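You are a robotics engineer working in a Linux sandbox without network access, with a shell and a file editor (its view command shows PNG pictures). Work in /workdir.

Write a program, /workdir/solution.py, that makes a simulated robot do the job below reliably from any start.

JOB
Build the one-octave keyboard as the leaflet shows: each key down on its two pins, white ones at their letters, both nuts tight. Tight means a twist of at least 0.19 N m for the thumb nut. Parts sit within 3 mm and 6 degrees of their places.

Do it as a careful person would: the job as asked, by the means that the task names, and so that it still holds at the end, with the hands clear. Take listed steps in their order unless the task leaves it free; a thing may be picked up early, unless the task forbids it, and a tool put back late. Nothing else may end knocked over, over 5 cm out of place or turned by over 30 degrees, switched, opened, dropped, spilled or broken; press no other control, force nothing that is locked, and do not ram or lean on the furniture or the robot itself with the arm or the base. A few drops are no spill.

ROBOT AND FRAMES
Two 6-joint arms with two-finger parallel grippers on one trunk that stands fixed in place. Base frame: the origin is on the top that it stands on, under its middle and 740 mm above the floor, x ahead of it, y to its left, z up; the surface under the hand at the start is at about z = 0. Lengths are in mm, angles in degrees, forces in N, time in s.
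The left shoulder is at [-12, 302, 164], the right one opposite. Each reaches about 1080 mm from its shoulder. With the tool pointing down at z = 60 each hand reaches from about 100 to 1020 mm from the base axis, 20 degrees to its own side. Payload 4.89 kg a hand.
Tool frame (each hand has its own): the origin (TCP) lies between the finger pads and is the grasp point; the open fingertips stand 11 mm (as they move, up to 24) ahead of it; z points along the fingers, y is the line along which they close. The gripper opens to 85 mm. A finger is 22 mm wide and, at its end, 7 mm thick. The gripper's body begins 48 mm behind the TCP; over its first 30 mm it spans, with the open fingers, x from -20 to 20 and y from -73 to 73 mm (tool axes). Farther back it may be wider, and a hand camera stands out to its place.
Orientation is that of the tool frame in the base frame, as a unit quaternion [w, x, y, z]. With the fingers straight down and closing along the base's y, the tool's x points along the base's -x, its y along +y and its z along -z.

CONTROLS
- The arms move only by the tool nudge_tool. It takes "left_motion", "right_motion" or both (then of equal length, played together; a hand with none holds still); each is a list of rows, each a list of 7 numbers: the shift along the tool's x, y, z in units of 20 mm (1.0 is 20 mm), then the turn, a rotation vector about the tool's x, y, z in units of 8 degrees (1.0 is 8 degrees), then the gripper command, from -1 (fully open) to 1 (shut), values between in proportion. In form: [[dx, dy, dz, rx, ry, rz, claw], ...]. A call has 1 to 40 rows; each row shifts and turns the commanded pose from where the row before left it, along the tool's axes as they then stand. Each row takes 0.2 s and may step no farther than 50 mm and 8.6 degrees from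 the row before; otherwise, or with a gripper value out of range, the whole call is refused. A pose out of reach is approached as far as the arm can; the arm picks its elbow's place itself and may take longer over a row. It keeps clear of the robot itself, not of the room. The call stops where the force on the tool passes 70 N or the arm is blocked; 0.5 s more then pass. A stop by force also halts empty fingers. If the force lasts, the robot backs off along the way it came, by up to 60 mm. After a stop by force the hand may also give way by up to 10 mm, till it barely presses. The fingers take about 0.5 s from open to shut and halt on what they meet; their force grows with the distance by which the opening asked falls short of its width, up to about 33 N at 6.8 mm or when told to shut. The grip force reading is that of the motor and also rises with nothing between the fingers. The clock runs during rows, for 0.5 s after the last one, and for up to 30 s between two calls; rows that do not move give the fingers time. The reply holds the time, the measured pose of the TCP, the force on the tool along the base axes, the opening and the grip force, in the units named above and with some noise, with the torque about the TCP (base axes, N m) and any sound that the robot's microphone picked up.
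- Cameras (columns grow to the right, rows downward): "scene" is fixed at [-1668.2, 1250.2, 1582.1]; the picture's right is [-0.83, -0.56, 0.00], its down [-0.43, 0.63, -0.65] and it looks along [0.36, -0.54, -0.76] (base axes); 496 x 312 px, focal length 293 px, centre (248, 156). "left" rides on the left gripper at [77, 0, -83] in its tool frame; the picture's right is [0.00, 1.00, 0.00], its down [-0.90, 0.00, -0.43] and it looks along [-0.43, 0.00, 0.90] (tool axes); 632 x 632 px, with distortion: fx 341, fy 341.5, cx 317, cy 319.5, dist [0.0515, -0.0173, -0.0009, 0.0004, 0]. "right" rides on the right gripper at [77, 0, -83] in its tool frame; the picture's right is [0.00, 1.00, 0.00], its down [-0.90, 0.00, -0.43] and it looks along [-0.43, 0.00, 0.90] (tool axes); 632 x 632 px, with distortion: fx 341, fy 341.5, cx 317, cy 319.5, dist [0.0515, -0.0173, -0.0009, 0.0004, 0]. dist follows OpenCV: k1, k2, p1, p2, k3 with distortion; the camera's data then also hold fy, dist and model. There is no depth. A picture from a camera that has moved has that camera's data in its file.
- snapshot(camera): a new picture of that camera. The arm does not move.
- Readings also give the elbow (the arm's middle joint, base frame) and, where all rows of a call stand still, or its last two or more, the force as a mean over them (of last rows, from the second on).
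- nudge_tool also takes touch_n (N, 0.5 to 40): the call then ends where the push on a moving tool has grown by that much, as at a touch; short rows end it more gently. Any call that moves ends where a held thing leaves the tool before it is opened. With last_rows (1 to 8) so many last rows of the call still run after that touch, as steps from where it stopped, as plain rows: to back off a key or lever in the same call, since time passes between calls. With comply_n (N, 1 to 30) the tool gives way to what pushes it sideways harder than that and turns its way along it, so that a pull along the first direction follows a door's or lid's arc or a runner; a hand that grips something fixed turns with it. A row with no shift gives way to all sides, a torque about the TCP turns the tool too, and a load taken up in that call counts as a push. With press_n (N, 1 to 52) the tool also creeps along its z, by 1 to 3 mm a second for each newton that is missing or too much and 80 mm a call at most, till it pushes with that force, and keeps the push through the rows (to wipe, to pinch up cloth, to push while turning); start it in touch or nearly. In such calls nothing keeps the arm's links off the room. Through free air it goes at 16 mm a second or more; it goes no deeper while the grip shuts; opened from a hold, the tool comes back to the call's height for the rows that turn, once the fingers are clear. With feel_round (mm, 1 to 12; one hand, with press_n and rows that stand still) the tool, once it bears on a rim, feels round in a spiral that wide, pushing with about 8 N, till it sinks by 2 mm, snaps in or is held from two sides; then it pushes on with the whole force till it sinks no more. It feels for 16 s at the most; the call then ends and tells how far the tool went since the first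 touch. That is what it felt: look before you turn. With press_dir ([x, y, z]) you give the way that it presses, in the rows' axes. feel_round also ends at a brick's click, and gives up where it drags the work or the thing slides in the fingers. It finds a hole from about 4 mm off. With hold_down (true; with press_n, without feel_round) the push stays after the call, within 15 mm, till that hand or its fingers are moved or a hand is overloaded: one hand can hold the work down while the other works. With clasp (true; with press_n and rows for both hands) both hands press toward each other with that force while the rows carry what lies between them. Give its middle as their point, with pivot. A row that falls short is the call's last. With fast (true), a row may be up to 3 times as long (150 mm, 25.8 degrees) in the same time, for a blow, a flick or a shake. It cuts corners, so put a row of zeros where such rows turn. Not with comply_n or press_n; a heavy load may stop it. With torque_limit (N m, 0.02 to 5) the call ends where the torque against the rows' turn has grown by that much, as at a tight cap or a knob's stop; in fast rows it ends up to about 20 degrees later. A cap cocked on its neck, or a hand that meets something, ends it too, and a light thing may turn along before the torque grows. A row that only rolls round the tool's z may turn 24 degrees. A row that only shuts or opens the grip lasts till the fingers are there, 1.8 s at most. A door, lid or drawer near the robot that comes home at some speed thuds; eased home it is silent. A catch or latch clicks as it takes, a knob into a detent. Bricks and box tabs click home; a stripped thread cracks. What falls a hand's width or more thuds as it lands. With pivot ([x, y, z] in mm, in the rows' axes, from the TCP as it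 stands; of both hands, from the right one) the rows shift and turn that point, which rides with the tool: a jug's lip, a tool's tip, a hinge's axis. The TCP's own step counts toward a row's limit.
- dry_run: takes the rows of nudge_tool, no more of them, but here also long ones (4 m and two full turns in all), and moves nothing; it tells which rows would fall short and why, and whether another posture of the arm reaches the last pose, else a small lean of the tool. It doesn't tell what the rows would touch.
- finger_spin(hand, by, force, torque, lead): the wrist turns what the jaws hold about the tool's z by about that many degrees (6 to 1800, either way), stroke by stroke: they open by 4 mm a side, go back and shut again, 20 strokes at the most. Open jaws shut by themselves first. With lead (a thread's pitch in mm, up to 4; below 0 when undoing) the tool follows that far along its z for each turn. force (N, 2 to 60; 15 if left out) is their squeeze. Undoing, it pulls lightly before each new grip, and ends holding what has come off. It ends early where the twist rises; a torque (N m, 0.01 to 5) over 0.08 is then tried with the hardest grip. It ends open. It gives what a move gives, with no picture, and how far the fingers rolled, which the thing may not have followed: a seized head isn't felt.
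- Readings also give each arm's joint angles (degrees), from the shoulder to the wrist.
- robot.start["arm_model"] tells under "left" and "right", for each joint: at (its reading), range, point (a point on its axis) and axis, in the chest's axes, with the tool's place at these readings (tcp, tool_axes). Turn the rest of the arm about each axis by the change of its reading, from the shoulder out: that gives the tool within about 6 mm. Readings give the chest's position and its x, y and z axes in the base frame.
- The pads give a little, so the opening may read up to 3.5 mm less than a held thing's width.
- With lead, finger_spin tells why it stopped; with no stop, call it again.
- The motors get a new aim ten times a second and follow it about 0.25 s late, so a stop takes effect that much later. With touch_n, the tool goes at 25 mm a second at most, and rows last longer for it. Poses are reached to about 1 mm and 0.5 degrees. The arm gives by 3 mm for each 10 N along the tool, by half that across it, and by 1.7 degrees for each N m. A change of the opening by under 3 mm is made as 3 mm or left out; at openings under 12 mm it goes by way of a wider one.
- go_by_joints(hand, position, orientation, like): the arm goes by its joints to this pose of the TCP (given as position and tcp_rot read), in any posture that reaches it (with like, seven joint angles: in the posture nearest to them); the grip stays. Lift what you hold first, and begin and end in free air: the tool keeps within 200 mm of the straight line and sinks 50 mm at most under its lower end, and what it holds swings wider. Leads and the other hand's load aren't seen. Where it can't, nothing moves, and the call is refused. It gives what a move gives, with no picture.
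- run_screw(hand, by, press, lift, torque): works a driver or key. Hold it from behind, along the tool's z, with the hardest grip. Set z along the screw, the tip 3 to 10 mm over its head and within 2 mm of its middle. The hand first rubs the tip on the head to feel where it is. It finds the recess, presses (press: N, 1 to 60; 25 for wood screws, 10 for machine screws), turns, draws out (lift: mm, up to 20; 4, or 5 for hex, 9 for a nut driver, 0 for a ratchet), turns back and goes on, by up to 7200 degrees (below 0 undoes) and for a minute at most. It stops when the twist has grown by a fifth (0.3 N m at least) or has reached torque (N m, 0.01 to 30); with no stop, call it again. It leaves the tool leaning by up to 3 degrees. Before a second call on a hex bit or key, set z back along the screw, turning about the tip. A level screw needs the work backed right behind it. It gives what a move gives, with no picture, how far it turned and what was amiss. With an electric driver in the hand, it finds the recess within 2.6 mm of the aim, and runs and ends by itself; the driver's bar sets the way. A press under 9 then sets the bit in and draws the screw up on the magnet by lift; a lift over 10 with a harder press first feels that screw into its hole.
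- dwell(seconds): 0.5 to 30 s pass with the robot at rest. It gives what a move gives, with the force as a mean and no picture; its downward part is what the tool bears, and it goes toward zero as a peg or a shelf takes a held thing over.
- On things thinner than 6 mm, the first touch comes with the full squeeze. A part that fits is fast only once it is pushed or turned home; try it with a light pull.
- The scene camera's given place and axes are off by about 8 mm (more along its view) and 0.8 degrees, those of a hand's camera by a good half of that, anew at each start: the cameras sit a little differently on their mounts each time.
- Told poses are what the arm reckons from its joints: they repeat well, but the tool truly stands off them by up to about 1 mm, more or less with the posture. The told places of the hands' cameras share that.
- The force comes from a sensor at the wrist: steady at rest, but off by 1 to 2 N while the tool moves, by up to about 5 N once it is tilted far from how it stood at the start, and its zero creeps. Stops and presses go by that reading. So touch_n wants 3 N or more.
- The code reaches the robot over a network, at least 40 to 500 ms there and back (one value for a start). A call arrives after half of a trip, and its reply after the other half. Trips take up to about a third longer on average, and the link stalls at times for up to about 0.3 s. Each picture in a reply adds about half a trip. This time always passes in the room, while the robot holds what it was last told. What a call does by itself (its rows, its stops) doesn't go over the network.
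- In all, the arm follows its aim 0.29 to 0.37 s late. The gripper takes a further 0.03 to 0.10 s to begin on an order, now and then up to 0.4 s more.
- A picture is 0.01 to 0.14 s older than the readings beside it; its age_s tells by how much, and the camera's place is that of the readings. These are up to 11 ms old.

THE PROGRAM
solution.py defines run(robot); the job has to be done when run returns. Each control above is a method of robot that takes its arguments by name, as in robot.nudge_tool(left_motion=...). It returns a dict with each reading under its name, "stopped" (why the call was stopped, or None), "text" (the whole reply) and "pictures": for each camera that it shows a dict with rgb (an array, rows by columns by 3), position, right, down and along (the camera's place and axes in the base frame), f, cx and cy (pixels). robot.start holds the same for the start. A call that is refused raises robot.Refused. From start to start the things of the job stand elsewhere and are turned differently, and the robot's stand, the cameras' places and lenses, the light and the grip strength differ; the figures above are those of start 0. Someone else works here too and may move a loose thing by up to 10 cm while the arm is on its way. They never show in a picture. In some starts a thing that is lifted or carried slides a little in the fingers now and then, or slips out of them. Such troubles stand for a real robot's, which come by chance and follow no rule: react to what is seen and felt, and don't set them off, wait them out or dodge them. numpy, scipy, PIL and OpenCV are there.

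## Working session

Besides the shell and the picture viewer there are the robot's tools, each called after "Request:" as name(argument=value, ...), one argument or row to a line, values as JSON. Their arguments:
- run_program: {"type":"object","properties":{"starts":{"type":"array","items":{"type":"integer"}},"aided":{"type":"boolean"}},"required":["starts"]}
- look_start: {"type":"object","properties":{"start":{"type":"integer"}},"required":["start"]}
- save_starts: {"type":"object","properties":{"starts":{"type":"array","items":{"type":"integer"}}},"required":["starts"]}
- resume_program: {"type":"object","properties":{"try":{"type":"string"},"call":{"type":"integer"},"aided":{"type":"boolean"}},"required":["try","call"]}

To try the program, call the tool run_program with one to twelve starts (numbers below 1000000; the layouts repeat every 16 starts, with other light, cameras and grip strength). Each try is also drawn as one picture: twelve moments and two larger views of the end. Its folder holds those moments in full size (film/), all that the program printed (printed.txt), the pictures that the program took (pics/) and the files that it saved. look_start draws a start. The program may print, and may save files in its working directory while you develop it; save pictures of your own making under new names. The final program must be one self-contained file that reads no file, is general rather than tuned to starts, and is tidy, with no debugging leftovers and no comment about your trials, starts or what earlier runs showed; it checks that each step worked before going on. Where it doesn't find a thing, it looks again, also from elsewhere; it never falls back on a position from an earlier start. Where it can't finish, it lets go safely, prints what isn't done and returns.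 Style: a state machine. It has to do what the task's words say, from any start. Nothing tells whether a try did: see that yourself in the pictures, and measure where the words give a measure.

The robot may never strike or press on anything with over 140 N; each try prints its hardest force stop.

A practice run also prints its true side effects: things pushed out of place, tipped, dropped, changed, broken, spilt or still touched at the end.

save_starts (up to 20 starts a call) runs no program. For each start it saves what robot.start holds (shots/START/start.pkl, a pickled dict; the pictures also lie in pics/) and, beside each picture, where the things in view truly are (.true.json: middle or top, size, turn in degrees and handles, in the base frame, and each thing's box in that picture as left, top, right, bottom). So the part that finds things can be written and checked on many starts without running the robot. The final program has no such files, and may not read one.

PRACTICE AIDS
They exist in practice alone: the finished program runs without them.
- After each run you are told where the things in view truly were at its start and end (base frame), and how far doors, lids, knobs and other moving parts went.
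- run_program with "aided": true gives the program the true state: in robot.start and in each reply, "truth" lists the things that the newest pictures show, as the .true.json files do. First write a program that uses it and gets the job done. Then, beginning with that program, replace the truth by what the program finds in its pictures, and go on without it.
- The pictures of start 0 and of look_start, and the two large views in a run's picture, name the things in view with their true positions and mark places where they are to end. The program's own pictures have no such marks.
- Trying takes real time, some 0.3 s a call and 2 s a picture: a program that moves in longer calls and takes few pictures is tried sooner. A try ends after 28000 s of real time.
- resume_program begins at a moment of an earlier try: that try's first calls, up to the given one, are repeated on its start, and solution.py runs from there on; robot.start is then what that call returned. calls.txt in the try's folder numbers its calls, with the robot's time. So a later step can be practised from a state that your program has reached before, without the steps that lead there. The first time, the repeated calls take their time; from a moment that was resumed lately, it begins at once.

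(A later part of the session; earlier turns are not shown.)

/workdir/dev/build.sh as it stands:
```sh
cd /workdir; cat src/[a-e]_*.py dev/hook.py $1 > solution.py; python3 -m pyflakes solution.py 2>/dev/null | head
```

```bash
cd /workdir; sed -n 1,370p src/e_job.py
```

```text
# ---------------------------------------------------------------- seats and grips

class Seat:
    """A place on the frame and the shape of the part that goes there. Its guides' tips are at height entry."""

    def __init__(self, name, kind, place, entry):
        self.name, self.kind, self.shape, self.pose, self.entry = name, kind, SHAPES[kind], place, entry
        self.filled = self.down = self.tight = False
        self.spots = np.array([(x, self.shape.middle[1] * (x < 0), 0) for x in PRESS_AT[kind]])
        self.high_spot = None     # where to press on a part that is not down
        self.tries = self.slides = self.misses = self.presses = 0

    @property
    def done(self):
        return self.filled and self.down and (self.tight or self.kind != "nut")

    @property
    def wants_work(self):
        return not self.done and (self.presses < 4 or not self.filled)

    def heights(self, off):
        """How high the part stands at the spots where it may be pressed, if it is off its place by this pose."""
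        return apply(off, self.spots)[:, 2]

    def takes(self, part, frame):
        """Whether a part is on this seat's guides."""
        off = inv(frame.pose @ self.pose) @ part.pose
        ends = apply(off, [(-60, 0, 0), (60, 0, 0)]) if self.kind != "nut" else np.zeros((1, 3))
        return (part.shape is self.shape and norm(off[:2, 3]) < 3 and off[2, 3] < 8 and off[2, 2] > 0.98
                and abs(ends[:, 1]).max() < 3.5 and (off[0, 0] > 0 or self.kind not in KEYS))


def leaflet_order():
    return ([Seat("the felt rail", "felt rail", pose(PEG_X, 0, BOARD_Z, 90), PEG_Z)]
            + [Seat(f"the key {note} sharp", "sharp", pose(0, y, KEY_Z), PIN_Z) for note, y in zip("CDFGA", SHARP_Y)]
            + [Seat(f"the key {note}", note, pose(0, TAIL_Y[note], KEY_Z), PIN_Z) for note in NOTES]
            + [Seat("the stop rail", "stop rail", pose(STUD_X, 0, POST_Z, 90), STUD_Z)]
            + [Seat(f"the {name} nut", "nut", pose(STUD_X, side * STUD_Y, RAIL_Z), STUD_Z)
               for name, side in (("left", 1), ("right", -1))])


def grips(shape, for_seat):
    """Ways to hold a part, as tool poses in its frame, each with a cost."""
    heights, turns = {3: 0}, {0: 0, 180: 0}     # of the fingertips over the part's underside
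    tilts = (0, 12, -12, 24, -24) if for_seat else (0, 12, -12, 24, -24, 36, -36)
    if shape.kind == "nut":
        spots, turns = {0: 0}, {turn: 0 for turn in range(-165, 181, 15)}
        heights, tilts = (heights, (0,)) if for_seat else ({3: 0, shape.height - 5: 30}, tilts)
        if shape.roll == 90:
            spots, turns = {0: 0, 4: 30, -4: 30, 8: 60, -8: 60}, {0: 0, 180: 100}
    elif not for_seat:
        spots = {x: 0.2 * abs(x - 25 * (shape.kind in KEYS)) for x in range(-72, int(shape.high[0]) - 12, 12)}
        heights = {3: 0, shape.height - 8: 15, shape.height - 5: 50}
    elif shape.kind in KEYS:
        spots, turns = {62: 0, 78: 10, 40: 12, 22: 20, 95: 30}, {0: 0, 180: 30}
        heights = {7: 0} if shape.kind in NOTES else heights
    else:
        spots = {12: 0, -12: 0, 40: 15, -40: 15, 70: 40, -70: 40}
    for x, height, turn, tilt in itertools.product(spots, heights, turns, tilts):
        if for_seat and shape.kind.endswith("rail") and (x > 0) != (turn == 180):     # the camera is to see a hole
            continue
        sink = abs(np.sin(np.radians(tilt))) * (height < 6)     # a low grip is by the pads' lower corners
        grip = pose(x, 0, height + 5 * sink, turn, tilt) @ pose(-6 * np.sign(tilt * sink), 0, fingertip(shape.width)) @ DOWN
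        if finger_gap(grip, shape.opening, [Thing(shape, np.eye(4))]) > 2:
            yield spots[x] + heights[height] + turns[turn] + 3 * abs(tilt), grip


def plain_grips(shape):
    """The grips from straight above that reach farthest down."""
    return [(cost, grip) for cost, grip in grips(shape, False) if grip[2, 2] < -0.999 and grip[2, 3] < 4 + fingertip(shape.width)]


class Take:
    """A way to take a part up. The closing fingers roll the part about its length by this angle."""

    def __init__(self, arm, part, grip, roll, narrower):
        self.arm, self.part, self.grip = arm, part, grip
        self.opening = part.shape.opening + round(abs(roll) / 4) - narrower
        axis = pose(z=part.shape.height / 2)
        self.approach = axis @ pose(roll=roll) @ inv(axis) @ grip
        tips = [(x, y * self.opening / 2, fingertip(self.opening)) for y in (-1, 1) for x in (-11, 11)]
        self.depth = part.shape.height - apply(self.approach, tips)[:, 2].reshape(2, 2).min(1).max()     # of the higher finger

    @property
    def tool(self):
        return self.part.pose @ self.approach

    @property
    def near(self):
        """Where the hand has a close look before it goes down."""
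        return self.tool @ pose(z=-36)


def finger_gap(tool, opening, things):
    points = apply(tool, hand_points(opening))
    return min([thing.gaps(points).min() for thing in things if norm(thing.middle - tool[:3, 3]) < 330] + [50])


def room_round(part, things):
    points = apply(part.pose, part.shape.hull)
    return min([thing.gaps(points).min() for thing in things if norm(thing.middle - part.middle) < 400] + [50])


def let_go_pose(kind, place, grip):
    """Where a part is when it is let go. A white key leans nose down, with the fingers over its neighbours."""
    if kind not in NOTES:
        return place
    place = place @ pose(pitch=-2.5)
    lowest = apply(place @ grip, hand_points(12))[:, 2].min()
    return raised(place, max(0.0, KEY_Z + 17.5 - lowest))


def cheapest(options, count=1):
    """Of options that begin with their cost, those that cost least and can be taken, without it."""
    return [option[1:] for option in sorted(options, key=lambda option: option[0])[:count] if option[0] < 1000]


# ---------------------------------------------------------------- the job

PATIENCE = 7000.0     # seconds
STEREO = ((0, -70), (0, 70), (85, 0))
# For each quarter turn of a nut: its middle's height when taken and when let go, and its place on the pads.
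QUARTER_TURNS = ((4.5, 15.5, 9, 1.5), (12.7, 11.5, 1, 3))
RUB = (pose(0, -2.5), None, pose(0, 0), pose(0, 2), None, pose(2, 0), pose(-2, 0), pose(0, 0), None)
PECKS = ((0, 0), (0, 0), (1.1, 0), (-1.1, 0), (0, 1.1), (0, -1.1))     # offsets for a part that misses its guides


class Job:
    """The state machine. Each state is a method that returns the next one."""

    def __init__(self, robot):
        self.rig = Rig(robot, self.around)
        self.seats = leaflet_order()
        self.frame = None     # with the parts that are on it
        self.loose = []     # the parts whose places are known
        self.lost = []     # the parts that have to be found again, where they last were
        self.berths = []     # places on the table where a part may be laid
        self.snags = []     # places where a grasp has failed
        self.seat = self.arm = self.part = self.take = self.goal = None

    # -- what is known of the room

    def around(self, part=None):
        return [thing for thing in (self.frame, *self.loose) if thing not in (None, part)]

    def has(self, kind):
        return any(part.kind == kind for part in self.loose)

    def lacks(self, kind):
        return sum(part.kind == kind for part in self.loose) < sum(seat.kind == kind and not seat.filled for seat in self.seats)

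    def standing_up(self):
        return [seat for seat in self.seats if seat.filled and not seat.down and seat.wants_work and seat.kind != "nut"]

    def laid_out(self):
        """The frame and the long parts that lie upright on the table."""
        return [thing for thing in self.around() if thing.kind not in ("nut", "key") and not thing.astray]

    def lose(self, part):
        self.loose.remove(part)
        self.lost.append(part)

    def fill(self, seat, filled=True):
        seat.filled, seat.down, seat.tight = filled, False, False
        self.frame = Thing(assembly([seat for seat in self.seats if seat.filled]), self.frame.pose)

    def follow_frame(self, views, before=()):
        """Keeps the frame's pose up to date. Returns its pose as this camera sees it."""
        seen, others = Thing(SHAPES["frame"], self.frame.pose), [*before, *self.loose]
        quality, share = fit(views, seen, [self.frame, *others], NUDGED, (8, 5, 3, 2))
        log("frame", quality, share, to_step(inv(self.frame.pose) @ seen.pose)[[0, 1, 2, 5]])
        if quality < 0.5:
            seen, shifts = Thing(self.frame.shape, self.frame.pose), range(-105, 106, 3)
            if find_near(views, seen, others, shifts, shifts, range(-12, 13, 2)) < max(0.55, quality + 0.15):
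                return self.frame.pose
            log("FRAME MOVED", to_step(inv(self.frame.pose) @ seen.pose))
        self.frame.pose = pose(*seen.pose[:2, 3], 0, yaw_of(seen.pose))
        return seen.pose

    def scan(self, x, y):
        """Brings the list of loose parts up to date with one picture."""
        view, = self.rig.look_around(x, y, 320)
        fixed = [self.frame] + [part for part in self.loose if part.astray]
        self.loose = merged(view, [part for part in self.loose if not part.astray], fixed) + fixed[1:]
        self.rig.make_room(self.laid_out())
        log("scan", x, y, view.tool[:2, 3], [*map(int, self.rig.wall.values())], " ".join("%s(%d,%d)" % (p.kind, *p.middle[:2]) for p in self.loose))

    def seek(self, kind, x, y):
        """Looks from three sides for a part, however it may lie near this place. Returns whether it is found."""
        views = self.rig.look_around(x, y, 230, STEREO)
        log("seek", kind, x, y); save_seek(self, kind, views)
        if np.hypot(*(self.frame.middle[:2] - (x, y))) < 200:
            self.follow_frame(views)
        for other in list(self.loose):
            if support(views, other, self.around(other))[1] > 0.6:
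                if fit(views, other, self.around(other), reaches=(5, 3, 2))[0] < 0.5:
                    log("gone", other.kind, other.middle)
                    self.lose(other)
        found = False
        for view in views:
            for part in find_parts(view, self.around()):
                if self.lacks(part.kind) and lies_flat(views, part, self.around()):
                    log("flat", part.kind, part.middle)
                    self.loose.append(part)
                    found |= part.kind == kind
        self.rig.make_room(self.laid_out())
        seats = [seat for seat in self.seats if seat.kind == kind and not seat.filled]
        known = [Thing(SHAPES["frame"], self.frame.pose), *self.loose]
        known += [Thing(seat.shape, self.frame.pose @ seat.pose) for seat in self.seats if seat.filled]
        part = None if found else find_stray(views, kind, known, [self.frame.pose @ seat.pose for seat in seats])
        log("found", part and (part.shape.roll, part.middle, to_step(part.pose)[3:]))
        seat = part and next((seat for seat in seats if seat.takes(part, self.frame)), None)
        if seat:
            self.fill(seat)
        elif part:
            self.loose.append(part)
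        return found or part is not None

    def calibrate(self, arm):
        """Finds the true mount of an arm's camera from four views of the frame."""
        centre = apply(self.frame.pose, (-15, 0, 0))
        out = centre[:2] - arm.base[:2]
        x, y = arm.base[:2] + out * min(1.0, 800 / norm(out))
        views = []
        for dx, dy, z, yaw in ((-20, 0, 160, 0), (-10, -20, 160, 70), (75, 0, 130, 0), (-10, 20, 160, -70)):
            tools = [pose(x + dx, y + dy, z, yaw * share) @ DOWN for share in (1, 0.7, 0.4)]
            arm.opening = 60
            self.rig.travel(arm, min(tools, key=lambda tool: self.rig.strain(arm, tool)))
            views.append(arm.look())
        quality, _ = fit(views, self.frame, reaches=(22, 15, 10, 6, 4, 2.5, 2), calibrate=True)
        log("calibrated", arm.name, quality, to_step(arm.mount), self.frame.pose[:3, 3], yaw_of(self.frame.pose))
        if quality < 0.75:
            arm.mount[:] = np.eye(4)
            raise Trouble("the frame is not where it was seen")

    # -- planning

    def takes(self, part, for_seat):
        """Ways to take a part up, each with its cost. Where room is short, the fingers open less or the hand leans aside."""
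        others, level = self.around(part), -np.degrees(np.arctan2(part.pose[2, 1], part.pose[2, 2]))
        styles = [(0, 0, 0), (0, 4, 20)]     # lean, narrowing, cost
        styles += [(10, 0, 30), (-10, 0, 30), (20, 0, 80), (-20, 0, 80)] * (part.kind != "nut")
        for (cost, grip), arm in itertools.product(grips(part.shape, for_seat), self.rig.arms):
            for lean, narrower, extra in styles:
                take = Take(arm, part, grip, np.clip(level + lean, -20, 20), narrower)
                tool = take.tool
                gap = min(finger_gap(tool, take.opening, others), 4 * apply(tool, hand_points(take.opening))[:, 2].min() - 4)
                if gap > 0.5 and take.depth > 2.5:
                    load = Thing(part.shape, inv(grip))
                    extra += 14 * max(0, 3.5 - gap) + 15 * max(0, 4.5 - take.depth)
                    extra += max(self.rig.strain(arm, tool), self.rig.strain(arm, take.near))
                    extra += min(60, self.rig.strain(arm, arm.lifted(tool, load), load))
                    yield cost + extra + self.snag_cost(tool) + 0.1 * norm(part.middle - arm.base), take
                    if extra < 25 or (narrower and abs(tool[1, 3]) < self.rig.wall[np.sign(tool[1, 3]) or 1] - 150):
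                        break

    def snag_cost(self, tool):
        return 300 * sum(apart(tool, snag) < 15 for snag in self.snags)

    def shifts(self, part):
        """Level moves of a part that make room for the fingers, each with its cost. Loose parts may give way."""
        shape, others, level = part.shape, self.around(part), part.level
        holds = [hold for _, hold in plain_grips(shape) if hold[1, 1] > 0]
        least = min(room_round(part, [self.frame]), 3) - 1.5
        for move in itertools.product((-70, -40, -18, 0, 18, 40, 70), (-25, -16, -8, 0, 8, 16, 25), [0], (-6, -3, 0, 3, 6)):
            half, whole = (Thing(shape, level @ pose(*np.multiply(move, share)) @ inv(level) @ part.pose) for share in (0.5, 1))
            inside = apply(whole.pose, shape.hull)[:, 0].max() < max(LEAFLET_X, apply(part.pose, shape.hull)[:, 0].max())
            if any(move) and inside and min(room_round(moved, [self.frame]) for moved in (half, whole)) > least:
                gaps = [finger_gap(whole.pose @ hold, shape.opening, others) for hold in holds]
                strain = min(self.rig.strain(arm, whole.pose @ holds[np.argmax(gaps)]) for arm in self.rig.arms)
                yield (20 * max(0, 6 - max(gaps)) + 8 * max(0, 2 - room_round(whole, others)) + np.abs(move) @ (0.5, 1, 0, 3)
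                       + min(strain, 300)), pose(*move)

    def ways_to_seat(self, part):
        """Ways to take a part up and onto the seat: cost, take and the part's goal on the frame."""
        for cost, take in self.takes(part, True):
            arm, grip = take.arm, take.grip
            turns = ([turn - yaw_of(grip) for turn in (0, 60, -60)] if part.kind == "nut"
                     else [0] if part.kind in KEYS else [0, 180])
            for goal in (self.seat.pose @ pose(yaw=turn) for turn in turns if cost < 1000):
                end = let_go_pose(part.kind, self.frame.pose @ goal, grip) @ grip
                if finger_gap(end, part.shape.opening, [Thing(SHAPES["frame"], self.frame.pose)]) > 2:
                    turning = abs(wrap(yaw_of(end) - yaw_of(take.tool))) + abs(yaw_of(end))
                    yield cost + self.rig.strain(arm, end) + 0.1 * norm(end[:3, 3] - arm.base) + 0.05 * turning, take, goal

    def feasible(self, take, goal):
        arm, shape, grip = take.arm, take.part.shape, take.grip
        load, arm.opening = Thing(shape, inv(grip)), take.opening
        end = self.rig.parking(arm) if goal is None else let_go_pose(shape.kind, self.frame.pose @ goal, grip) @ grip
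        self.rig.park(self.rig.other(arm))
        try:
            self.rig.way(arm, end, load, lead=self.rig.way(arm, take.near) + [take.tool, None])
        except Trouble:
            return False
        return True

    def free_places(self, shape):
        """Places on the table with room for a part: cost and pose."""
        for berth, yaw in itertools.product(self.berths, (0, 180)):
            place = berth @ pose(yaw=yaw) @ pose(-shape.middle[0])
            room = room_round(Thing(shape, place), self.around())
            if room > 6:
                yield (3 * max(0, 35 - room) + 20 * max(0, 13 - room) + 0.1 * abs(yaw_of(place)) + 0.1 * abs(berth[1, 3])
                       + 0.2 * abs(berth[0, 3] - self.frame.middle[0])), place

    def meetings(self, giver, shape):
        """Ways for the other hand to take a part over so that it then lies as shape does: cost, tool poses, grip."""
        taker, load = self.rig.other(giver), giver.load
        grip, change = inv(load.pose), load.shape.turn @ inv(shape.turn)
        holds = [hold for hold, in cheapest((way for way in plain_grips(shape) if abs(way[1][0, 3] - grip[0, 3]) > 47), 2)]
        for (place,), yaw in itertools.product(cheapest(self.free_places(shape), 24)[::4], range(0, 360, 20)):
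            middle = apply(place, shape.middle)
            part = pose(*middle[:2], CARRY_Z + 25, yaw, 0, wrap(shape.roll - load.shape.roll) / 2) @ pose(*-load.shape.middle)
            for hold in holds if giver.side * part[1, 2] > 0.5 else ():
                giving, taking = part @ grip, part @ change @ hold
                yield (self.rig.strain(giver, giving, load) + self.rig.strain(taker, taking) + 0.1 * abs(middle[1])
                       + 50 * abs(part[0, 2]) + 0.05 * (abs(yaw_of(giving)) + abs(yaw_of(taking))), giving, taking, hold)

    # -- states

    def survey(self):
        """Finds the frame, calibrates the cameras on it and finds the parts beside it."""
        right, left = self.rig.arms
        best = 0.0
        for x, y in ((330, -280), (330, -100), (330, -460), (330, 100), (230, -200), (450, -200)):
            frame, quality = find_frame(*self.rig.look_around(x, y, 320, arms=None if y > 0 else [right]))
            log("frame", quality, frame and frame.pose[:3, 3])
            if quality > best:
                self.frame, best = frame, quality
            if best > 0.75:
                break
        if best < 0.55:
            raise Trouble("the frame was not found")
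        y = self.frame.pose[1, 3]
        self.rig.make_room([self.frame])
        for arm, offsets in ((right, (-180, -360)), (left, (200, 380))):
            self.calibrate(arm)
            for dy in offsets:
                self.scan(310, y + dy)
        ys = [thing.middle[1] for thing in self.laid_out()]
        self.berths = [pose(*thing.middle[:2], 0, yaw_of(thing.pose)) for thing in self.laid_out()]
        self.berths += [pose(self.frame.middle[0] + dx, y) for dx in (0, -30) for y in np.arange(min(ys), max(ys), 12.0)]
        return self.choose

    def choose(self):
        """Decides what comes next."""
        if not self.berths:
            return self.survey
        seat = self.seat = next((seat for seat in self.seats if seat.wants_work), None)
        if seat is None:
            return None
        log("=====", seat.name, self.rig.readings["time"]); save_state(self)
        seat.tries += 1
        if seat.tries > 30 or self.rig.readings["time"] > PATIENCE:
            return None
        if self.lost:
            return self.locate
        if seat.filled:
            return self.tighten if seat.kind == "nut" and not seat.tight else self.inspect
        return self.plan if self.has(seat.kind) else self.search

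    def locate(self):
        """Finds a part that has fallen or has been moved."""
        part = self.lost[0]
        for dx, dy in ((0, 0), (0, -140), (0, 140), (-130, 0), (110, 0))[:dev_seeks()]:
            if not self.lacks(part.kind) or self.seek(part.kind, part.middle[0] + dx, part.middle[1] + dy):
                break
        self.lost.remove(part)
        return self.choose
```

```bash
cd /workdir; sed -n 371,720p src/e_job.py
```

```text
    def search(self):
        """Looks all over the table for a part that has not been seen."""
        kind, y = self.seat.kind, self.frame.pose[1, 3]
        spots = [(x, y + dy) for x in (330, 200) for dy in (0, -200, 200, -400, 400)] + [(450, y + 300), (450, y - 300)]
        if kind in KEYS:
            first = [apply(part.pose, (-70, 0, 0))[:2] for part in self.loose if part.kind == "key"]
        else:
            first = [(200, -150), (200, 100), (130, -250), (130, 200)]
        for spot in first + spots:
            self.scan(*spot)
            if self.has(kind):
                return self.choose
        self.loose = [part for part in self.loose if part.kind != "key"]
        if not any(self.seek(kind, *spot) for spot in first + spots):
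            self.seat.tries += 15
        return self.choose

    def plan(self):
        """Chooses a hand and a grip. A part that lies astray is first laid upright on the table."""
        strays = sorted((part for part in self.loose if part.astray), key=lambda part: -part.middle[2])
        parts = strays[:1] or [part for part in self.loose if part.kind == self.seat.kind]
        direct = (way for part in parts if not part.astray for way in self.ways_to_seat(part))
        detours = ((cost, take, None) for part in parts for cost, take in self.takes(part, False))
        for ways in (direct, detours):
            for take, goal in cheapest(ways, 16):
                if self.feasible(take, goal):
                    self.arm, self.part, self.take, self.goal = take.arm, take.part, take, goal
                    log("plan", self.arm.name, self.part.kind, self.part.middle, to_step(take.grip @ DOWN), goal is None, to_step(take.approach @ inv(take.grip))[3])
                    return self.pick
        self.part = parts[0]
        return self.drag

    def drag(self):
        """Draws a part, with the shut fingers on its top, away from what keeps them off its sides."""
        part, options = self.part, []
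        others, shape = self.around(part), part.shape
        spots = [0] if part.kind == "nut" else range(-60, 101, 40)
        for rank, (shift,) in enumerate(cheapest(self.shifts(part), 12)):
            for x, y, turn, arm in itertools.product(spots, (0, 3, -3), (0, 180), self.rig.arms):
                tops = [(x + dx, side, box[5]) for box in shape.boxes for dx in (-11, 0, 11) for side in box[2:4] if box[0] < x + dx < box[1]]
                tops = apply(inv(part.level) @ part.pose, tops)
                top = tops[tops[:, 2] > tops[:, 2].max() - 1].mean(0)
                touch = pose(*top + (0, y, fingertip(0)), turn) @ DOWN
                start, end = part.level @ touch, part.level @ shift @ touch
                gap = min(finger_gap(start, 0, others), finger_gap(end, 0, others))
                cost = 10 * rank + 100 * max(0, 3 - gap) + 0.2 * abs(x - 20) + abs(y) + self.snag_cost(start)
                cost += self.rig.strain(arm, start) + self.rig.strain(arm, end) + 0.1 * norm(part.middle - arm.base)
                options.append((cost, arm, start, end))
        self.lose(part)
        for arm, start, end in cheapest(options, 16):
            if self.rig.reaches(arm, start @ pose(z=-14)):
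                log("drag", arm.name, start[:3, 3], to_step(inv(start) @ end))
                self.snags.append(start)
                self.press_at(arm, start, [None, None, inv(start) @ end, None], 6)
                break
        return self.choose

    def press_at(self, arm, tool, path, force):
        arm.opening = 0
        self.rig.travel(arm, tool @ pose(z=-14))
        arm.move(tool @ pose(z=2), step=4, touch_n=4)
        arm.rub(path, force)
        arm.back_off(25)

    def pick(self):
        """Looks at the part from close by, takes it and lifts it."""
        arm, part, take = self.arm, self.part, self.take
        self.snags.append(take.tool)     # till the part is up
        self.rig.travel(arm, take.near)
        shape, before, view = part.shape, part.pose, arm.look()
        self.lose(part)
        quality = find_closely(view, part, self.around())
        log("pre-grasp", quality, to_step(inv(before) @ part.pose)[[0, 1, 5]])
        if quality < (0.45 if part.astray and part.kind != "nut" else 0.65) or apart(part.pose, before) > 15:
            raise Trouble("the part is not where it was seen")
        if part.shape is not shape:
            self.loose.append(self.lost.pop())
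            return self.choose
        tool = take.tool
        try:
            if not arm.move(tool @ pose(z=-24), tool, step=6, touch_n=6):
                raise Trouble("the fingers met something")
            arm.grasp(part.shape, take.grip)
            if part.pose[2, 3] > 5 and not arm.move(raised(arm.aim, 30), step=3, touch_n=7):
                arm.move(tool, step=3, touch_n=7)
                raise Trouble("the part is stuck")
        except Trouble:
            if arm.load:
                arm.let_go()
            arm.back_off(30)
            raise
        self.lost.remove(part)
        arm.move(*halting(self.rig.ascent(arm, arm.aim, arm.load)))
        self.snags.pop()
        quality = arm.see_load(arm.look(), self.around())
        log("lifted", quality, to_step(take.grip @ arm.load.pose))
        if self.goal is not None:
            return self.carry
        if shape.roll:
            return self.turn_over if part.kind == "nut" else self.hand_over
        return self.put_down

    def hand_over(self):
        """Passes a part that has rolled over to the other hand, which takes it a quarter turn nearer to upright."""
        giver, taker = self.arm, self.rig.other(self.arm)
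        roll = giver.load.shape.roll
        shapes = [rolled(giver.load.kind, new) for new in dev_rolls((90, 270) if roll == 180 else (0,))]
        taker.opening = round(shapes[0].width + 24)
        for giving, taking, hold, shape in cheapest(((*way, shape) for shape in shapes for way in self.meetings(giver, shape)), 10):
            if self.rig.reaches(giver, giving):
                self.rig.travel(giver, giving)
                with suppress(Trouble):
                    path = self.rig.way(taker, taking @ pose(z=-90), idle=giving)
                    break
        else:
            raise Trouble("the hands cannot meet")
        log("meeting", giving[:3, 3], yaw_of(giving), yaw_of(taking), hold[0, 3])
        taker.move(*path, taking @ pose(z=-35))
        try:
            dev_look(taker)
            if not taker.move(taking, step=6, touch_n=8):
                raise Trouble("the fingers met something")
            taker.grasp(shape, hold)
            log("forces", self.rig.readings["left_force"], self.rig.readings["right_force"])
            giver.let_go()
            self.arm = taker
        finally:
            self.rig.other(self.arm).back_off(100)
        return self.put_down

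    def turn_over(self):
        """Lays down a nut that is not upright and turns it, from its back onto its rim and from there onto its collar."""
        arm, shape, grip = self.arm, self.arm.load.shape, inv(self.arm.load.pose)

        def tool(place, height, tilt, aside=0, deep=0):
            return raised(place, height) @ pose(pitch=tilt) @ pose(-aside, 0, fingertip(shape.width) - deep) @ DOWN

        options = ((cost + max(self.rig.strain(arm, hold) + 22 * (50 - finger_gap(hold, shape.opening, self.around()))
                               for hold in (tool(place, 10, tilt) for tilt in (50, 0, -40))), place)
                   for cost, free in self.free_places(shape) for place in (free, free @ pose(yaw=90)))
        for place, in cheapest(options, 12):
            down = place @ pose(yaw=-yaw_of(grip)) @ grip
            if self.rig.reaches(arm, raised(down, 30), tool(place, 35, 50), tool(place, 35, -40)):
                break
        else:
            raise Trouble("there is no room to turn the nut over")
        log("turn over", place[:3, 3], yaw_of(place))
        self.lay(down)
        self.lost.append(Thing(SHAPES["nut"], place))
        for taken, laid, *hold in QUARTER_TURNS[shape.roll == 90:]:
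            arm.move(raised(arm.aim, 25), tool(place, 35, 50, *hold), None, tool(place, taken + 12, 50, *hold), step=12)
            arm.move(tool(place, taken, 50, *hold), step=4, touch_n=5)
            dev_look(arm)
            arm.grasp(shape, inv(place) @ arm.aim)
            arm.move(*(tool(place, 35, tilt, *hold) for tilt in range(50, -41, -15)), tool(place, laid + 10, -40, *hold))
            arm.move(tool(place, laid, -40, *hold), step=3, touch_n=4)
            arm.let_go()
            dev_look(arm)
        arm.move(raised(arm.aim, 30))
        return self.choose

    def lay(self, tool):
        self.rig.travel(self.arm, raised(tool, 30))
        self.arm.move(raised(tool, 16), tool, step=4, touch_n=5)
        self.arm.let_go()

    def put_down(self):
        """Lays the held part on the table: back where it was, or else where there is room."""
        arm = self.arm
        shape, grip = arm.load.shape, inv(arm.load.pose)
        places = [*self.free_places(shape), *([] if self.goal is None else [(-50, self.part.pose)])]
        options = ((cost + self.rig.strain(arm, place @ grip, arm.load) + 0.1 * norm(place[:3, 3] - arm.base), place)
                   for cost, place in places)
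        for place, in cheapest(options, 8):
            tool = raised(place, -shape.low[2]) @ grip
            if self.rig.reaches(arm, raised(tool, 30)):
                self.lay(tool)
                (self.lost if shape.roll else self.loose).append(Thing(shape, place))
                log("put down", shape.kind, shape.roll, apply(place, shape.middle), arm.tool[2, 3] - tool[2, 3])
                arm.back_off(30)
                return self.choose
        raise Trouble("there is no room to put the part down")

    def carry(self):
        """Brings the part over its seat, and sees how it sits in the fingers and where the frame is."""
        arm, seat, grip = self.arm, self.seat, self.take.grip
        end = let_go_pose(seat.kind, self.frame.pose @ self.goal, grip)
        self.rig.travel(arm, arm.lifted(end @ grip, arm.load))
        dev_drop(self)
        view, frame = arm.look(), self.frame.pose
        quality = arm.see_load(view, [self.frame])
        slide = to_step(grip @ arm.load.pose)
        log("in hand", quality, slide, arm.width)
        if seat.kind != "nut" and (quality < 0.6 - 0.05 * seat.slides or max(abs(slide[[2, 4]])) > 5 + 2 * seat.slides):
            seat.slides += 1
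            raise Trouble("the part has slid in the fingers")
        self.follow_frame([view], [arm.carried])
        return self.insert if apart(self.frame.pose, frame) < 6 else self.carry

    def insert(self):
        """Lowers the part onto its guides."""
        arm, seat = self.arm, self.seat
        grip = inv(arm.load.pose)
        end = let_go_pose(seat.kind, self.frame.pose @ self.goal, grip) @ pose(*PECKS[seat.misses % len(PECKS)])
        if seat.kind in NOTES:     # its nose goes in a little to the right, clear of the key before it
            shy = end @ pose(yaw=0.5 + dev_bias(seat))
            arm.settle(raised(shy, 29) @ grip)
            if arm.move(raised(shy, 18) @ grip, step=4, touch_n=8):
                arm.move(raised(end, 16) @ grip, end @ grip, step=4, touch_n=8)
        else:
            arm.settle(raised(end, seat.entry + 5 - end[2, 3]) @ grip)
            arm.move(end @ grip, step=4, touch_n=8)
        if seat.kind == "nut":
            return self.find_thread
        quality = arm.see_load(arm.look(), [self.frame])
        heights = seat.heights(inv(end) @ arm.carried.pose)
        log("down", to_step(inv(end) @ arm.carried.pose), heights, quality, self.rig.readings[arm.name + "_force"], self.rig.readings[arm.name + "_ft_torque"])
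        if quality < 0.45 or heights.max() > 9:
            return self.withdraw
        self.fill(seat)
        arm.let_go()
        arm.back_off(25)
        return self.inspect

    def withdraw(self):
        """Lifts a part that has missed its guides, to try again or to take it anew."""
        self.seat.misses += 1
        self.arm.move(raised(self.arm.aim, 30), step=8)
        return self.carry if self.seat.misses % 3 else self.put_down

    def find_thread(self):
        """Feels for the stud's end if the nut has not sunk onto it."""
        arm = self.arm
        started = (self.frame.pose @ self.goal @ self.take.grip)[2, 3] + 8
        log("nut height", arm.tool[2, 3] - started + 8)
        if arm.tool[2, 3] > started and "it sank" not in arm.rub([None], 8, feel_round=4) and arm.tool[2, 3] > started:
            return self.withdraw
        self.fill(self.seat)
        arm.load = None
        return self.spin

    def inspect(self):
        """Looks at the keyboard from both sides and sees which parts are down on their seats."""
        views = self.rig.look_around(*apply(self.frame.pose, (15, 0, 0))[:2], 200, ((0, 80), (0, -80)))
        frame = self.follow_frame(views)
        filled = [seat for seat in self.seats if seat.filled]
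        for seat in filled:
            if seat.kind == "stop rail" and seat.down and filled[-1].kind == "nut":     # the nuts show its height
                continue
            place = frame @ seat.pose
            part, rest = Thing(seat.shape, place), Thing(assembly([s for s in filled if s is not seat]), frame)
            quality, share = fit(views, part, [rest], SEATED, (7, 4, 2.5))
            heights = seat.heights(inv(place) @ part.pose)
            if not seat.down or heights.max() > 1.5 or quality < 0.6: log("check", seat.name, quality, share, to_step(inv(place) @ part.pose), heights)
            if share < 0.25 and seat.down:
                continue
            if quality < 0.4 or not seat.takes(part, self.frame):
                self.fill(seat, False)
                self.lost.append(part)
                continue
            seat.down = heights.max() < 2.8
            seat.tight &= seat.down
            seat.high_spot = seat.spots[heights.argmax()] + (0, 0, heights.max())
        return self.press if not self.lost and self.standing_up() else self.choose

    def press(self):
        """Presses a part down where it stands up, with a small rub that lets it find its guides."""
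        seat = min(self.standing_up(), key=lambda seat: seat.high_spot[0])
        seat.presses += 1
        x, y, height = seat.high_spot
        top = max(box[5] for box in seat.shape.boxes if box[0] < x < box[1])
        tools = [self.frame.pose @ seat.pose @ pose(x, y, height + top + fingertip(0), turn) @ DOWN for turn in (0, 180)]
        for arm, tool in cheapest((self.rig.strain(arm, tool) + 0.1 * apart(arm.tool, tool) + 0.1 * abs(yaw_of(tool)), arm, tool)
                                  for arm in self.rig.arms for tool in tools):
            log("press", seat.name, seat.high_spot)
            self.press_at(arm, tool, RUB, 4)
        return self.inspect

    def tighten(self):
        """Puts the open fingers round a nut that is on its stud."""
        seat = self.seat
        nut = Thing(seat.shape, self.frame.pose @ seat.pose)
        fit(self.rig.look_around(*nut.middle[:2], 200, STEREO[:2]), nut, freedom=SEATED, reaches=(7, 4, 2.5))
        for take, in cheapest(self.takes(nut, True)):
            self.arm, self.arm.opening = take.arm, take.opening
            self.rig.travel(self.arm, raised(take.tool, 20))
            if self.arm.move(take.tool, step=4, touch_n=6):
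                return self.spin
        raise Trouble("the fingers cannot get round the nut")

    def spin(self):
        """Runs the nut down till the twist has risen."""
        arm, seat = self.arm, self.seat
        seat.presses += 1
        for by in (1800, 900, 450, 450, 450):
            stopped = self.rig.call("finger_spin", hand=arm.name, by=by, force=15, torque=0.28, lead=1.0)["stopped"]
            log({k: v for k, v in self.rig.readings.items() if k in ("stopped", "time", "fingers rolled", "strokes")}, arm.tool[:3, 3], arm.width)
            arm.opening, arm.aim = max(arm.width, seat.shape.opening), arm.tool
            if stopped:
                break
            arm.move(arm.lifted(arm.aim, height=RAIL_Z + 6.5))     # the fingertips are not to rub on the rail
        seat.tight = "rose to the torque" in (stopped or "")
        arm.back_off(30)
        return self.inspect

    def recover(self):
        """Takes stock after a step that did not work."""
        for arm in self.rig.arms:
            if arm.load and not arm.holds():
                log("DROPPED at", arm.tool[:3, 3], arm.width)
                self.lost.append(arm.carried)
                arm.let_go()
        return self.put_down if self.arm and self.arm.load else self.choose

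    def let_down(self):
        """Lowers the held part onto what is below it and lets go."""
        arm = self.arm
        try:
            arm.move(raised(arm.aim, -arm.points(arm.aim, arm.load)[:, 2].min()), step=5, touch_n=5)
        finally:
            self.lost.append(arm.carried)
            arm.let_go()
        arm.back_off(30)
        return self.choose

    def run(self):
        state, troubles = self.survey, 0     # troubles since a step last worked
        state = resumed(self) or state
        while state and troubles < 8:
            try:
                last, state = state, state()
                troubles *= last in (self.recover, self.choose)
            except (Trouble, self.rig.robot.Refused) as trouble:
                log("TROUBLE", trouble)
                troubles += 1
                state = self.let_down if troubles > 2 and self.arm and self.arm.load else self.recover
        for arm in self.rig.arms:
            try:
                self.rig.park(arm)
            except Trouble as trouble:
                print("The hand is not parked:", trouble)
        left = [seat.name for seat in self.seats if not seat.done]
        print("Not done: " + ", ".join(left) if left else "The keyboard is built.")


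def run(robot):
    Job(robot).run()
```

```bash
cd /workdir; cp -r src src_v8; sh dev/build.sh; cat dev/mock.py | head -150; (timeout 560 python3 dev/mock.py "[0,1,2,3,4,5,6,7]" "[0]" > /tmp/m1.txt 2>&1; cat /tmp/m1.txt)
```

```text
"""Kinematic mock: tests the state machine and the planner, with vision replaced by the truth."""
import sys,pickle,glob,json,time,os
os.chdir('/tmp')
exec(''.join(open(f).read() for f in sorted(glob.glob('/workdir/src/[a-e]_*.py'))+['/workdir/dev/hook.py']))
VERBOSE=len(sys.argv)>3
LOG=[]
def log(*a):
    LOG.append(' '.join(str(round(float(x),1)) if isinstance(x,(float,np.floating)) else str(x) for x in a))
    if VERBOSE and not LOG[-1].startswith(('  ','frame','check','width','in hand','down','pre-')): print(LOG[-1][:170])
save_state=lambda j:None; save_seek=lambda *a:None
LAY=pickle.load(open('/workdir/dev/layouts.pkl','rb'))
class V:
    def __init__(s,t): s.tool=t
class Robot:
    class Refused(Exception): pass
    def __init__(s,n):
        s.start=pickle.load(open(f'/workdir/shots/{n}/start.pkl','rb')); s.r={k:v for k,v in s.start.items() if k!='pictures'}; s.job=None; s.rows=0; s.worst=[1e9]*3
    def nudge_tool(s,left_motion=None,right_motion=None,**o):
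        h='left' if left_motion else 'right'; rows=left_motion or right_motion; arm=[a for a in s.job.rig.arms if a.name==h][0]; T=arm.tool
        assert 1<=len(rows)<=40
        for r in rows:
            assert norm(r[:3])*20<=50 and norm(r[3:6])*8<=8.6, r
            T=T@from_step(np.array(r[:6])*(20,20,20,8,8,8)); s.rows+=1
            g=s.job.rig.gaps(arm,T,arm.load,s.job.rig.other(arm).tool); s.worst=np.minimum(s.worst,g)
            if (g[1]<20 or g[0]<6) and VERBOSE: print('    TIGHT',h,T[:3,3].round(),round(yaw_of(T)),np.round(g))
        if 'touch_n' in o and sys._getframe(4).f_code.co_name=='insert' and s.job.seat.kind=='nut':
            T=raised(T,6.5); stop='touch'
        else: stop=None
        q=Rotation.from_matrix(T[:3,:3]).as_quat(); w=(1-rows[-1][6])*42.5
        f=sys._getframe(4)
        if f.f_code.co_name=='grasp': w=f.f_locals['shape'].width
        elif arm.load: w=arm.load.shape.width
        s.r={**s.r,h+'_position':list(T[:3,3]),h+'_tcp_rot':[q[3],*q[:3]],h+'_gripper_width':w,'stopped':stop,'time':s.rows*.1,'text':''}
        return s.r
    def dry_run(s,left_motion=None,right_motion=None):
        h='left' if left_motion else 'right'; rows=left_motion or right_motion; arm=[a for a in s.job.rig.arms if a.name==h][0]; T=arm.tool; s.dry=getattr(s,'dry',0)+1
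        assert 1<=len(rows)<=40
        s.far=max(getattr(s,'far',0),sum(norm(r[:3])*20 for r in rows))
        for r in rows:
            T=T@from_step(np.array(r[:6])*(20,20,20,8,8,8))
            if s.job.rig.gaps(arm,T,None,s.job.rig.other(arm).tool)[1]<24: return {'text':'short'}
        return {'text':'every row is in reach'}
    def finger_spin(s,**k): return {**s.r,'stopped':'the twist at the wrist rose to the torque asked for'}
Arm.look=lambda s:V(s.tool)
fit=lambda *a,**k:(1.,1.); support=lambda *a,**k:(1.,1.); find_in_hand=lambda *a:1.; find_near=lambda *a:1.; merged=lambda v,k,o:k+FIRST(); find_parts=lambda *a:[]
def trial(n,seed):
    global find_closely,find_frame,FIRST,table_edge,find_stray,dev_drop
    rng=np.random.default_rng(seed); L=LAY[n]; robot=Robot(n); job=Job(robot); robot.job=hints_job=job; LOG.clear()
    find_frame=lambda v:(Thing(SHAPES['frame'],L['frame']),1.); first=[Thing(SHAPES[k],p) for k,p in L['parts']]
    def find_closely(v,part,o):
        if part.kind=='nut' and job.seat.tries==1 and os.environ.get('FLIP'): part.shape=rolled('nut',180)
        return 1.
    def FIRST():
        r=first[:]; first.clear(); return r
    def dev_drop(job):
        if seed and rng.random()<.25 and job.seat.kind!='nut':
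            job.origin=job.part.pose; job.rig.readings[job.arm.name+'_gripper_width']=0; raise Trouble('dropped')
    def find_stray(views,kind,others,hints):
        if hasattr(job,'dragged'): p=job.dragged; del job.dragged; return p
        if hasattr(job,'laid'): p=job.laid; del job.laid; return p
        if kind=='nut': return Thing(hints_job.lost[0].shape,hints_job.lost[0].pose)
        sh=rolled(kind,int(rng.choice([0,90,180,270])))
        for _ in range(200):
            if rng.random()<.3: p=job.frame.pose@pose(rng.normal(0,20),rng.normal(0,50),rng.uniform(40,65),rng.normal(0,20),rng.normal(0,8),rng.normal(0,10))
            else: p=job.origin@pose(rng.normal(0,15),rng.normal(0,20),-sh.low[2],rng.normal(0,8))
            t=Thing(sh,p)
            if room_round(t,others)>0 and abs(t.middle[1])<job.rig.wall[-1]-46: return t
    pa=Job.press_at
    def press_at(s,arm,tool,shifts,force):
        pa(s,arm,tool,shifts,force); s.dragged=Thing(s.part.shape,tool@shifts[2]@inv(tool)@s.part.pose)
    job.press_at=press_at.__get__(job)
    pd=Job.put_down
    def put_down(s):
        r=pd(s)
        if s.lost: s.laid=s.lost[-1]
        return r
    job.put_down=put_down.__get__(job)
    if os.environ.get('NOKEYS'): job.seats=[x for x in job.seats if x.kind not in KEYS]
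    t=time.process_time(); job.run()
    c=lambda w:sum(l.startswith(w) for l in LOG)
    print(' start',n,seed,'rows',robot.rows,'gaps',robot.worst.round(),'cpu',round(time.process_time()-t),'drops',c('DROPPED'),'meet',c('meeting'),'drag',c('drag'),'dry',robot.dry,c('dry'),int(robot.far),'put',[l.split()[2] for l in LOG if l.startswith('put down')],'lean',[(l.split()[2],l.split()[-1]) for l in LOG if l.startswith('plan') and abs(float(l.split()[-1]))>1],[l[8:] for l in LOG if l.startswith('TROUBLE') and 'dropped' not in l],flush=True)
if __name__=='__main__':
    for n in eval(sys.argv[1]):
        for seed in eval(sys.argv[2]): trial(n,seed)
The keyboard is built.
 start 0 0 rows 1513 gaps [11. 30.  0.] cpu 40 drops 0 meet 0 drag 0 dry 237 64 1228 put ['nut'] lean [('G', '-10.0')] []
The keyboard is built.
 start 1 0 rows 1508 gaps [10. 31. -5.] cpu 31 drops 0 meet 0 drag 0 dry 155 0 1304 put ['G'] lean [('G', '20.0')] []
The keyboard is built.
 start 2 0 rows 1475 gaps [ 5. 25. 30.] cpu 31 drops 0 meet 0 drag 0 dry 158 0 1254 put ['nut'] lean [('G', '-10.0')] []
The keyboard is built.
 start 3 0 rows 1392 gaps [20. 48.  2.] cpu 19 drops 0 meet 0 drag 0 dry 152 0 1176 put [] lean [] []
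The keyboard is built.
 start 4 0 rows 1412 gaps [ 7. 27.  5.] cpu 20 drops 0 meet 0 drag 0 dry 152 0 1325 put [] lean [('G', '-10.0')] []
The keyboard is built.
 start 5 0 rows 1569 gaps [  8.  29. -25.] cpu 37 drops 0 meet 0 drag 0 dry 160 0 1296 put ['nut', 'nut'] lean [] []
The keyboard is built.
 start 6 0 rows 1528 gaps [ -2.  32. -12.] cpu 27 drops 0 meet 0 drag 0 dry 156 0 1415 put [] lean [] []
The keyboard is built.
 start 7 0 rows 1582 gaps [ -4.  28. -54.] cpu 47 drops 0 meet 0 drag 0 dry 181 0 1590 put ['stop', 'nut'] lean [] []
```

```bash
cd /workdir; (timeout 560 python3 dev/mock.py "[8,9,10,11]" "[0]" > /tmp/m1.txt 2>&1 &  timeout 560 python3 dev/mock.py "[12,13,14,15]" "[0]" > /tmp/m2.txt 2>&1; wait; cat /tmp/m1.txt /tmp/m2.txt); timeout 200 python3 dev/mock.py "[7]" "[0]" v | grep -v "^scan" | head -80
```

```text
The keyboard is built.
 start 8 0 rows 1391 gaps [21. 34. 15.] cpu 18 drops 0 meet 0 drag 0 dry 150 0 1265 put [] lean [] []
The keyboard is built.
 start 9 0 rows 1569 gaps [ 7. 29.  7.] cpu 33 drops 0 meet 0 drag 0 dry 160 0 1218 put ['nut', 'nut'] lean [('G', '10.0')] []
The keyboard is built.
 start 10 0 rows 1538 gaps [-18.  37. -68.] cpu 40 drops 0 meet 0 drag 0 dry 169 3 1754 put ['nut'] lean [('F', '10.0'), ('G', '-10.0')] []
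The keyboard is built.
 start 11 0 rows 1444 gaps [10. 29. 15.] cpu 24 drops 0 meet 0 drag 0 dry 152 0 1447 put [] lean [('G', '-10.0')] []
The keyboard is built.
 start 12 0 rows 1485 gaps [-13.  34. -63.] cpu 31 drops 0 meet 0 drag 0 dry 155 0 1400 put ['nut'] lean [('G', '-10.0')] []
The keyboard is built.
 start 13 0 rows 1365 gaps [11. 49. -1.] cpu 19 drops 0 meet 0 drag 0 dry 150 0 1324 put [] lean [('G', '-10.0')] []
The keyboard is built.
 start 14 0 rows 1554 gaps [  4.  45. -21.] cpu 28 drops 0 meet 0 drag 0 dry 159 0 1491 put ['nut'] lean [('F', '10.0'), ('G', '-10.0')] []
The keyboard is built.
 start 15 0 rows 1408 gaps [ 7. 31. 21.] cpu 21 drops 0 meet 0 drag 0 dry 152 0 1623 put [] lean [('G', '-10.0')] []
calibrated right 1.0 [0. 0. 0. 0. 0. 0.] [ 363.04 -382.15    0.  ] 7.0
calibrated left 1.0 [0. 0. 0. 0. 0. 0.] [ 363.04 -382.15    0.  ] 7.0
===== the felt rail 18.1
plan right felt rail [369.   2.   7.] [ 12.     0.    27.39   0.    -0.   180.  ] False 0.0
lifted 1.0 [-0.  0. -0. -0. -0.  0.]
===== the key C sharp 25.4
plan right sharp [ 373.   -146.     14.35] [62.   0.  27.5  0.  -0.   0. ] False 0.0
lifted 1.0 [ 0.  0.  0.  0.  0. -0.]
===== the key D sharp 31.8
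plan right sharp [ 347.   -191.     14.35] [62.   0.  27.5  0.  -0.   0. ] False 0.0
lifted 1.0 [-0.  0.  0.  0.  0. -0.]
===== the key F sharp 41.3
plan right sharp [354.   -54.    14.35] [62.   0.  27.5  0.  -0.   0. ] False 0.0
lifted 1.0 [ 0.  0.  0.  0. -0.  0.]
===== the key G sharp 48.9
plan right sharp [ 442.   -101.     14.35] [62.   0.  27.5  0.  -0.   0. ] False 0.0
lifted 1.0 [-0.  0. -0. -0.  0. -0.]
===== the key A sharp 57.0
plan right sharp [ 348.   -225.     14.35] [95.   0.  27.5  0.  -0.   0. ] False 0.0
lifted 1.0 [ 0.  0.  0. -0.  0.  0.]
===== the key C 63.7
plan right C [ 280. -586.    9.] [62.    0.   31.49  0.   -0.    0.  ] False 0.0
lifted 1.0 [-0.  0.  0. -0.  0.  0.]
===== the key D 70.4
plan right D [ 316. -792.    9.] [62.    0.   31.49  0.   -0.    0.  ] False 0.0
lifted 1.0 [-0.  0.  0.  0.  0. -0.]
===== the key E 78.2
plan right E [ 321. -686.    9.] [62.    0.   31.49  0.   -0.    0.  ] False 0.0
lifted 1.0 [-0.  0.  0.  0.  0. -0.]
===== the key F 85.3
plan right F [ 321. -545.    9.] [62.   0.  31.5  0.  -0.   0. ] False 0.0
lifted 1.0 [ 0.  0.  0. -0.  0.  0.]
===== the key G 91.3
plan right G [ 454. -870.    9.] [22.   0.  31.5  0.  -0.   0. ] False 0.0
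    TIGHT right [ 481. -863.   50.] 11 [ -4. 274. -54.]
lifted 1.0 [ 0.  0.  0. -0. -0.  0.]
===== the key A 99.9
plan right A [ 331. -636.    9.] [62.   0.  31.5  0.  -0.   0. ] False 0.0
lifted 1.0 [ 0.  0. -0.  0. -0. -0.]
===== the key B 106.4
plan right B [ 207. -737.    9.] [62.   0.  31.5  0.  -0.   0. ] False 0.0
lifted 1.0 [-0.  0.  0.  0.  0. -0.]
===== the stop rail 113.7
plan left stop rail [161.  56.   7.] [-12.     0.    27.24   0.    -0.   180.  ] True 0.0
lifted 1.0 [ 0.  0. -0.  0. -0.  0.]
put down stop rail 0 [348.   6.   7.] -0.0
===== the stop rail 122.4
plan right stop rail [348.   6.   7.] [-12.     0.    27.24   0.    -0.     0.  ] False 0.0
lifted 1.0 [ 0.  0. -0. -0.  0.  0.]
===== the left nut 133.3
plan right nut [ 60.  -70.    6.5] [  0.     0.    27.07   0.    -0.   135.  ] False 0.0
lifted 1.0 [ 0. -0.  0.  0.  0.  0.]
stopped: touch
nut height 6.5
{'stopped': 'the twist at the wrist rose to the torque asked for', 'time': 140.0} [ 380.63 -279.24   99.57] 25.1
===== the right nut 141.2
plan right nut [ 100.  -260.     6.5] [   2.15    3.73   29.46  -25.07  -14.47 -117.94] True -0.0
lifted 1.0 [ 0.  0. -0. -0.  0. -0.]
put down nut 0 [348.   -6.    6.5] 0.0
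===== the right nut 148.5
plan right nut [348.   -6.    6.5] [ 0.    0.   27.07  0.   -0.    0.  ] False 0.0
lifted 1.0 [ 0. -0. -0. -0. -0. -0.]
stopped: touch
nut height 6.5
{'stopped': 'the twist at the wrist rose to the torque asked for', 'time': 155.8} [ 405.   -477.75   99.57] 25.1
The keyboard is built.
 start 7 0 rows 1582 gaps [ -4.  28. -54.] cpu 47 drops 0 meet 0 drag 0 dry 181 0 1590 put ['stop', 'nut'] lean [] []
```

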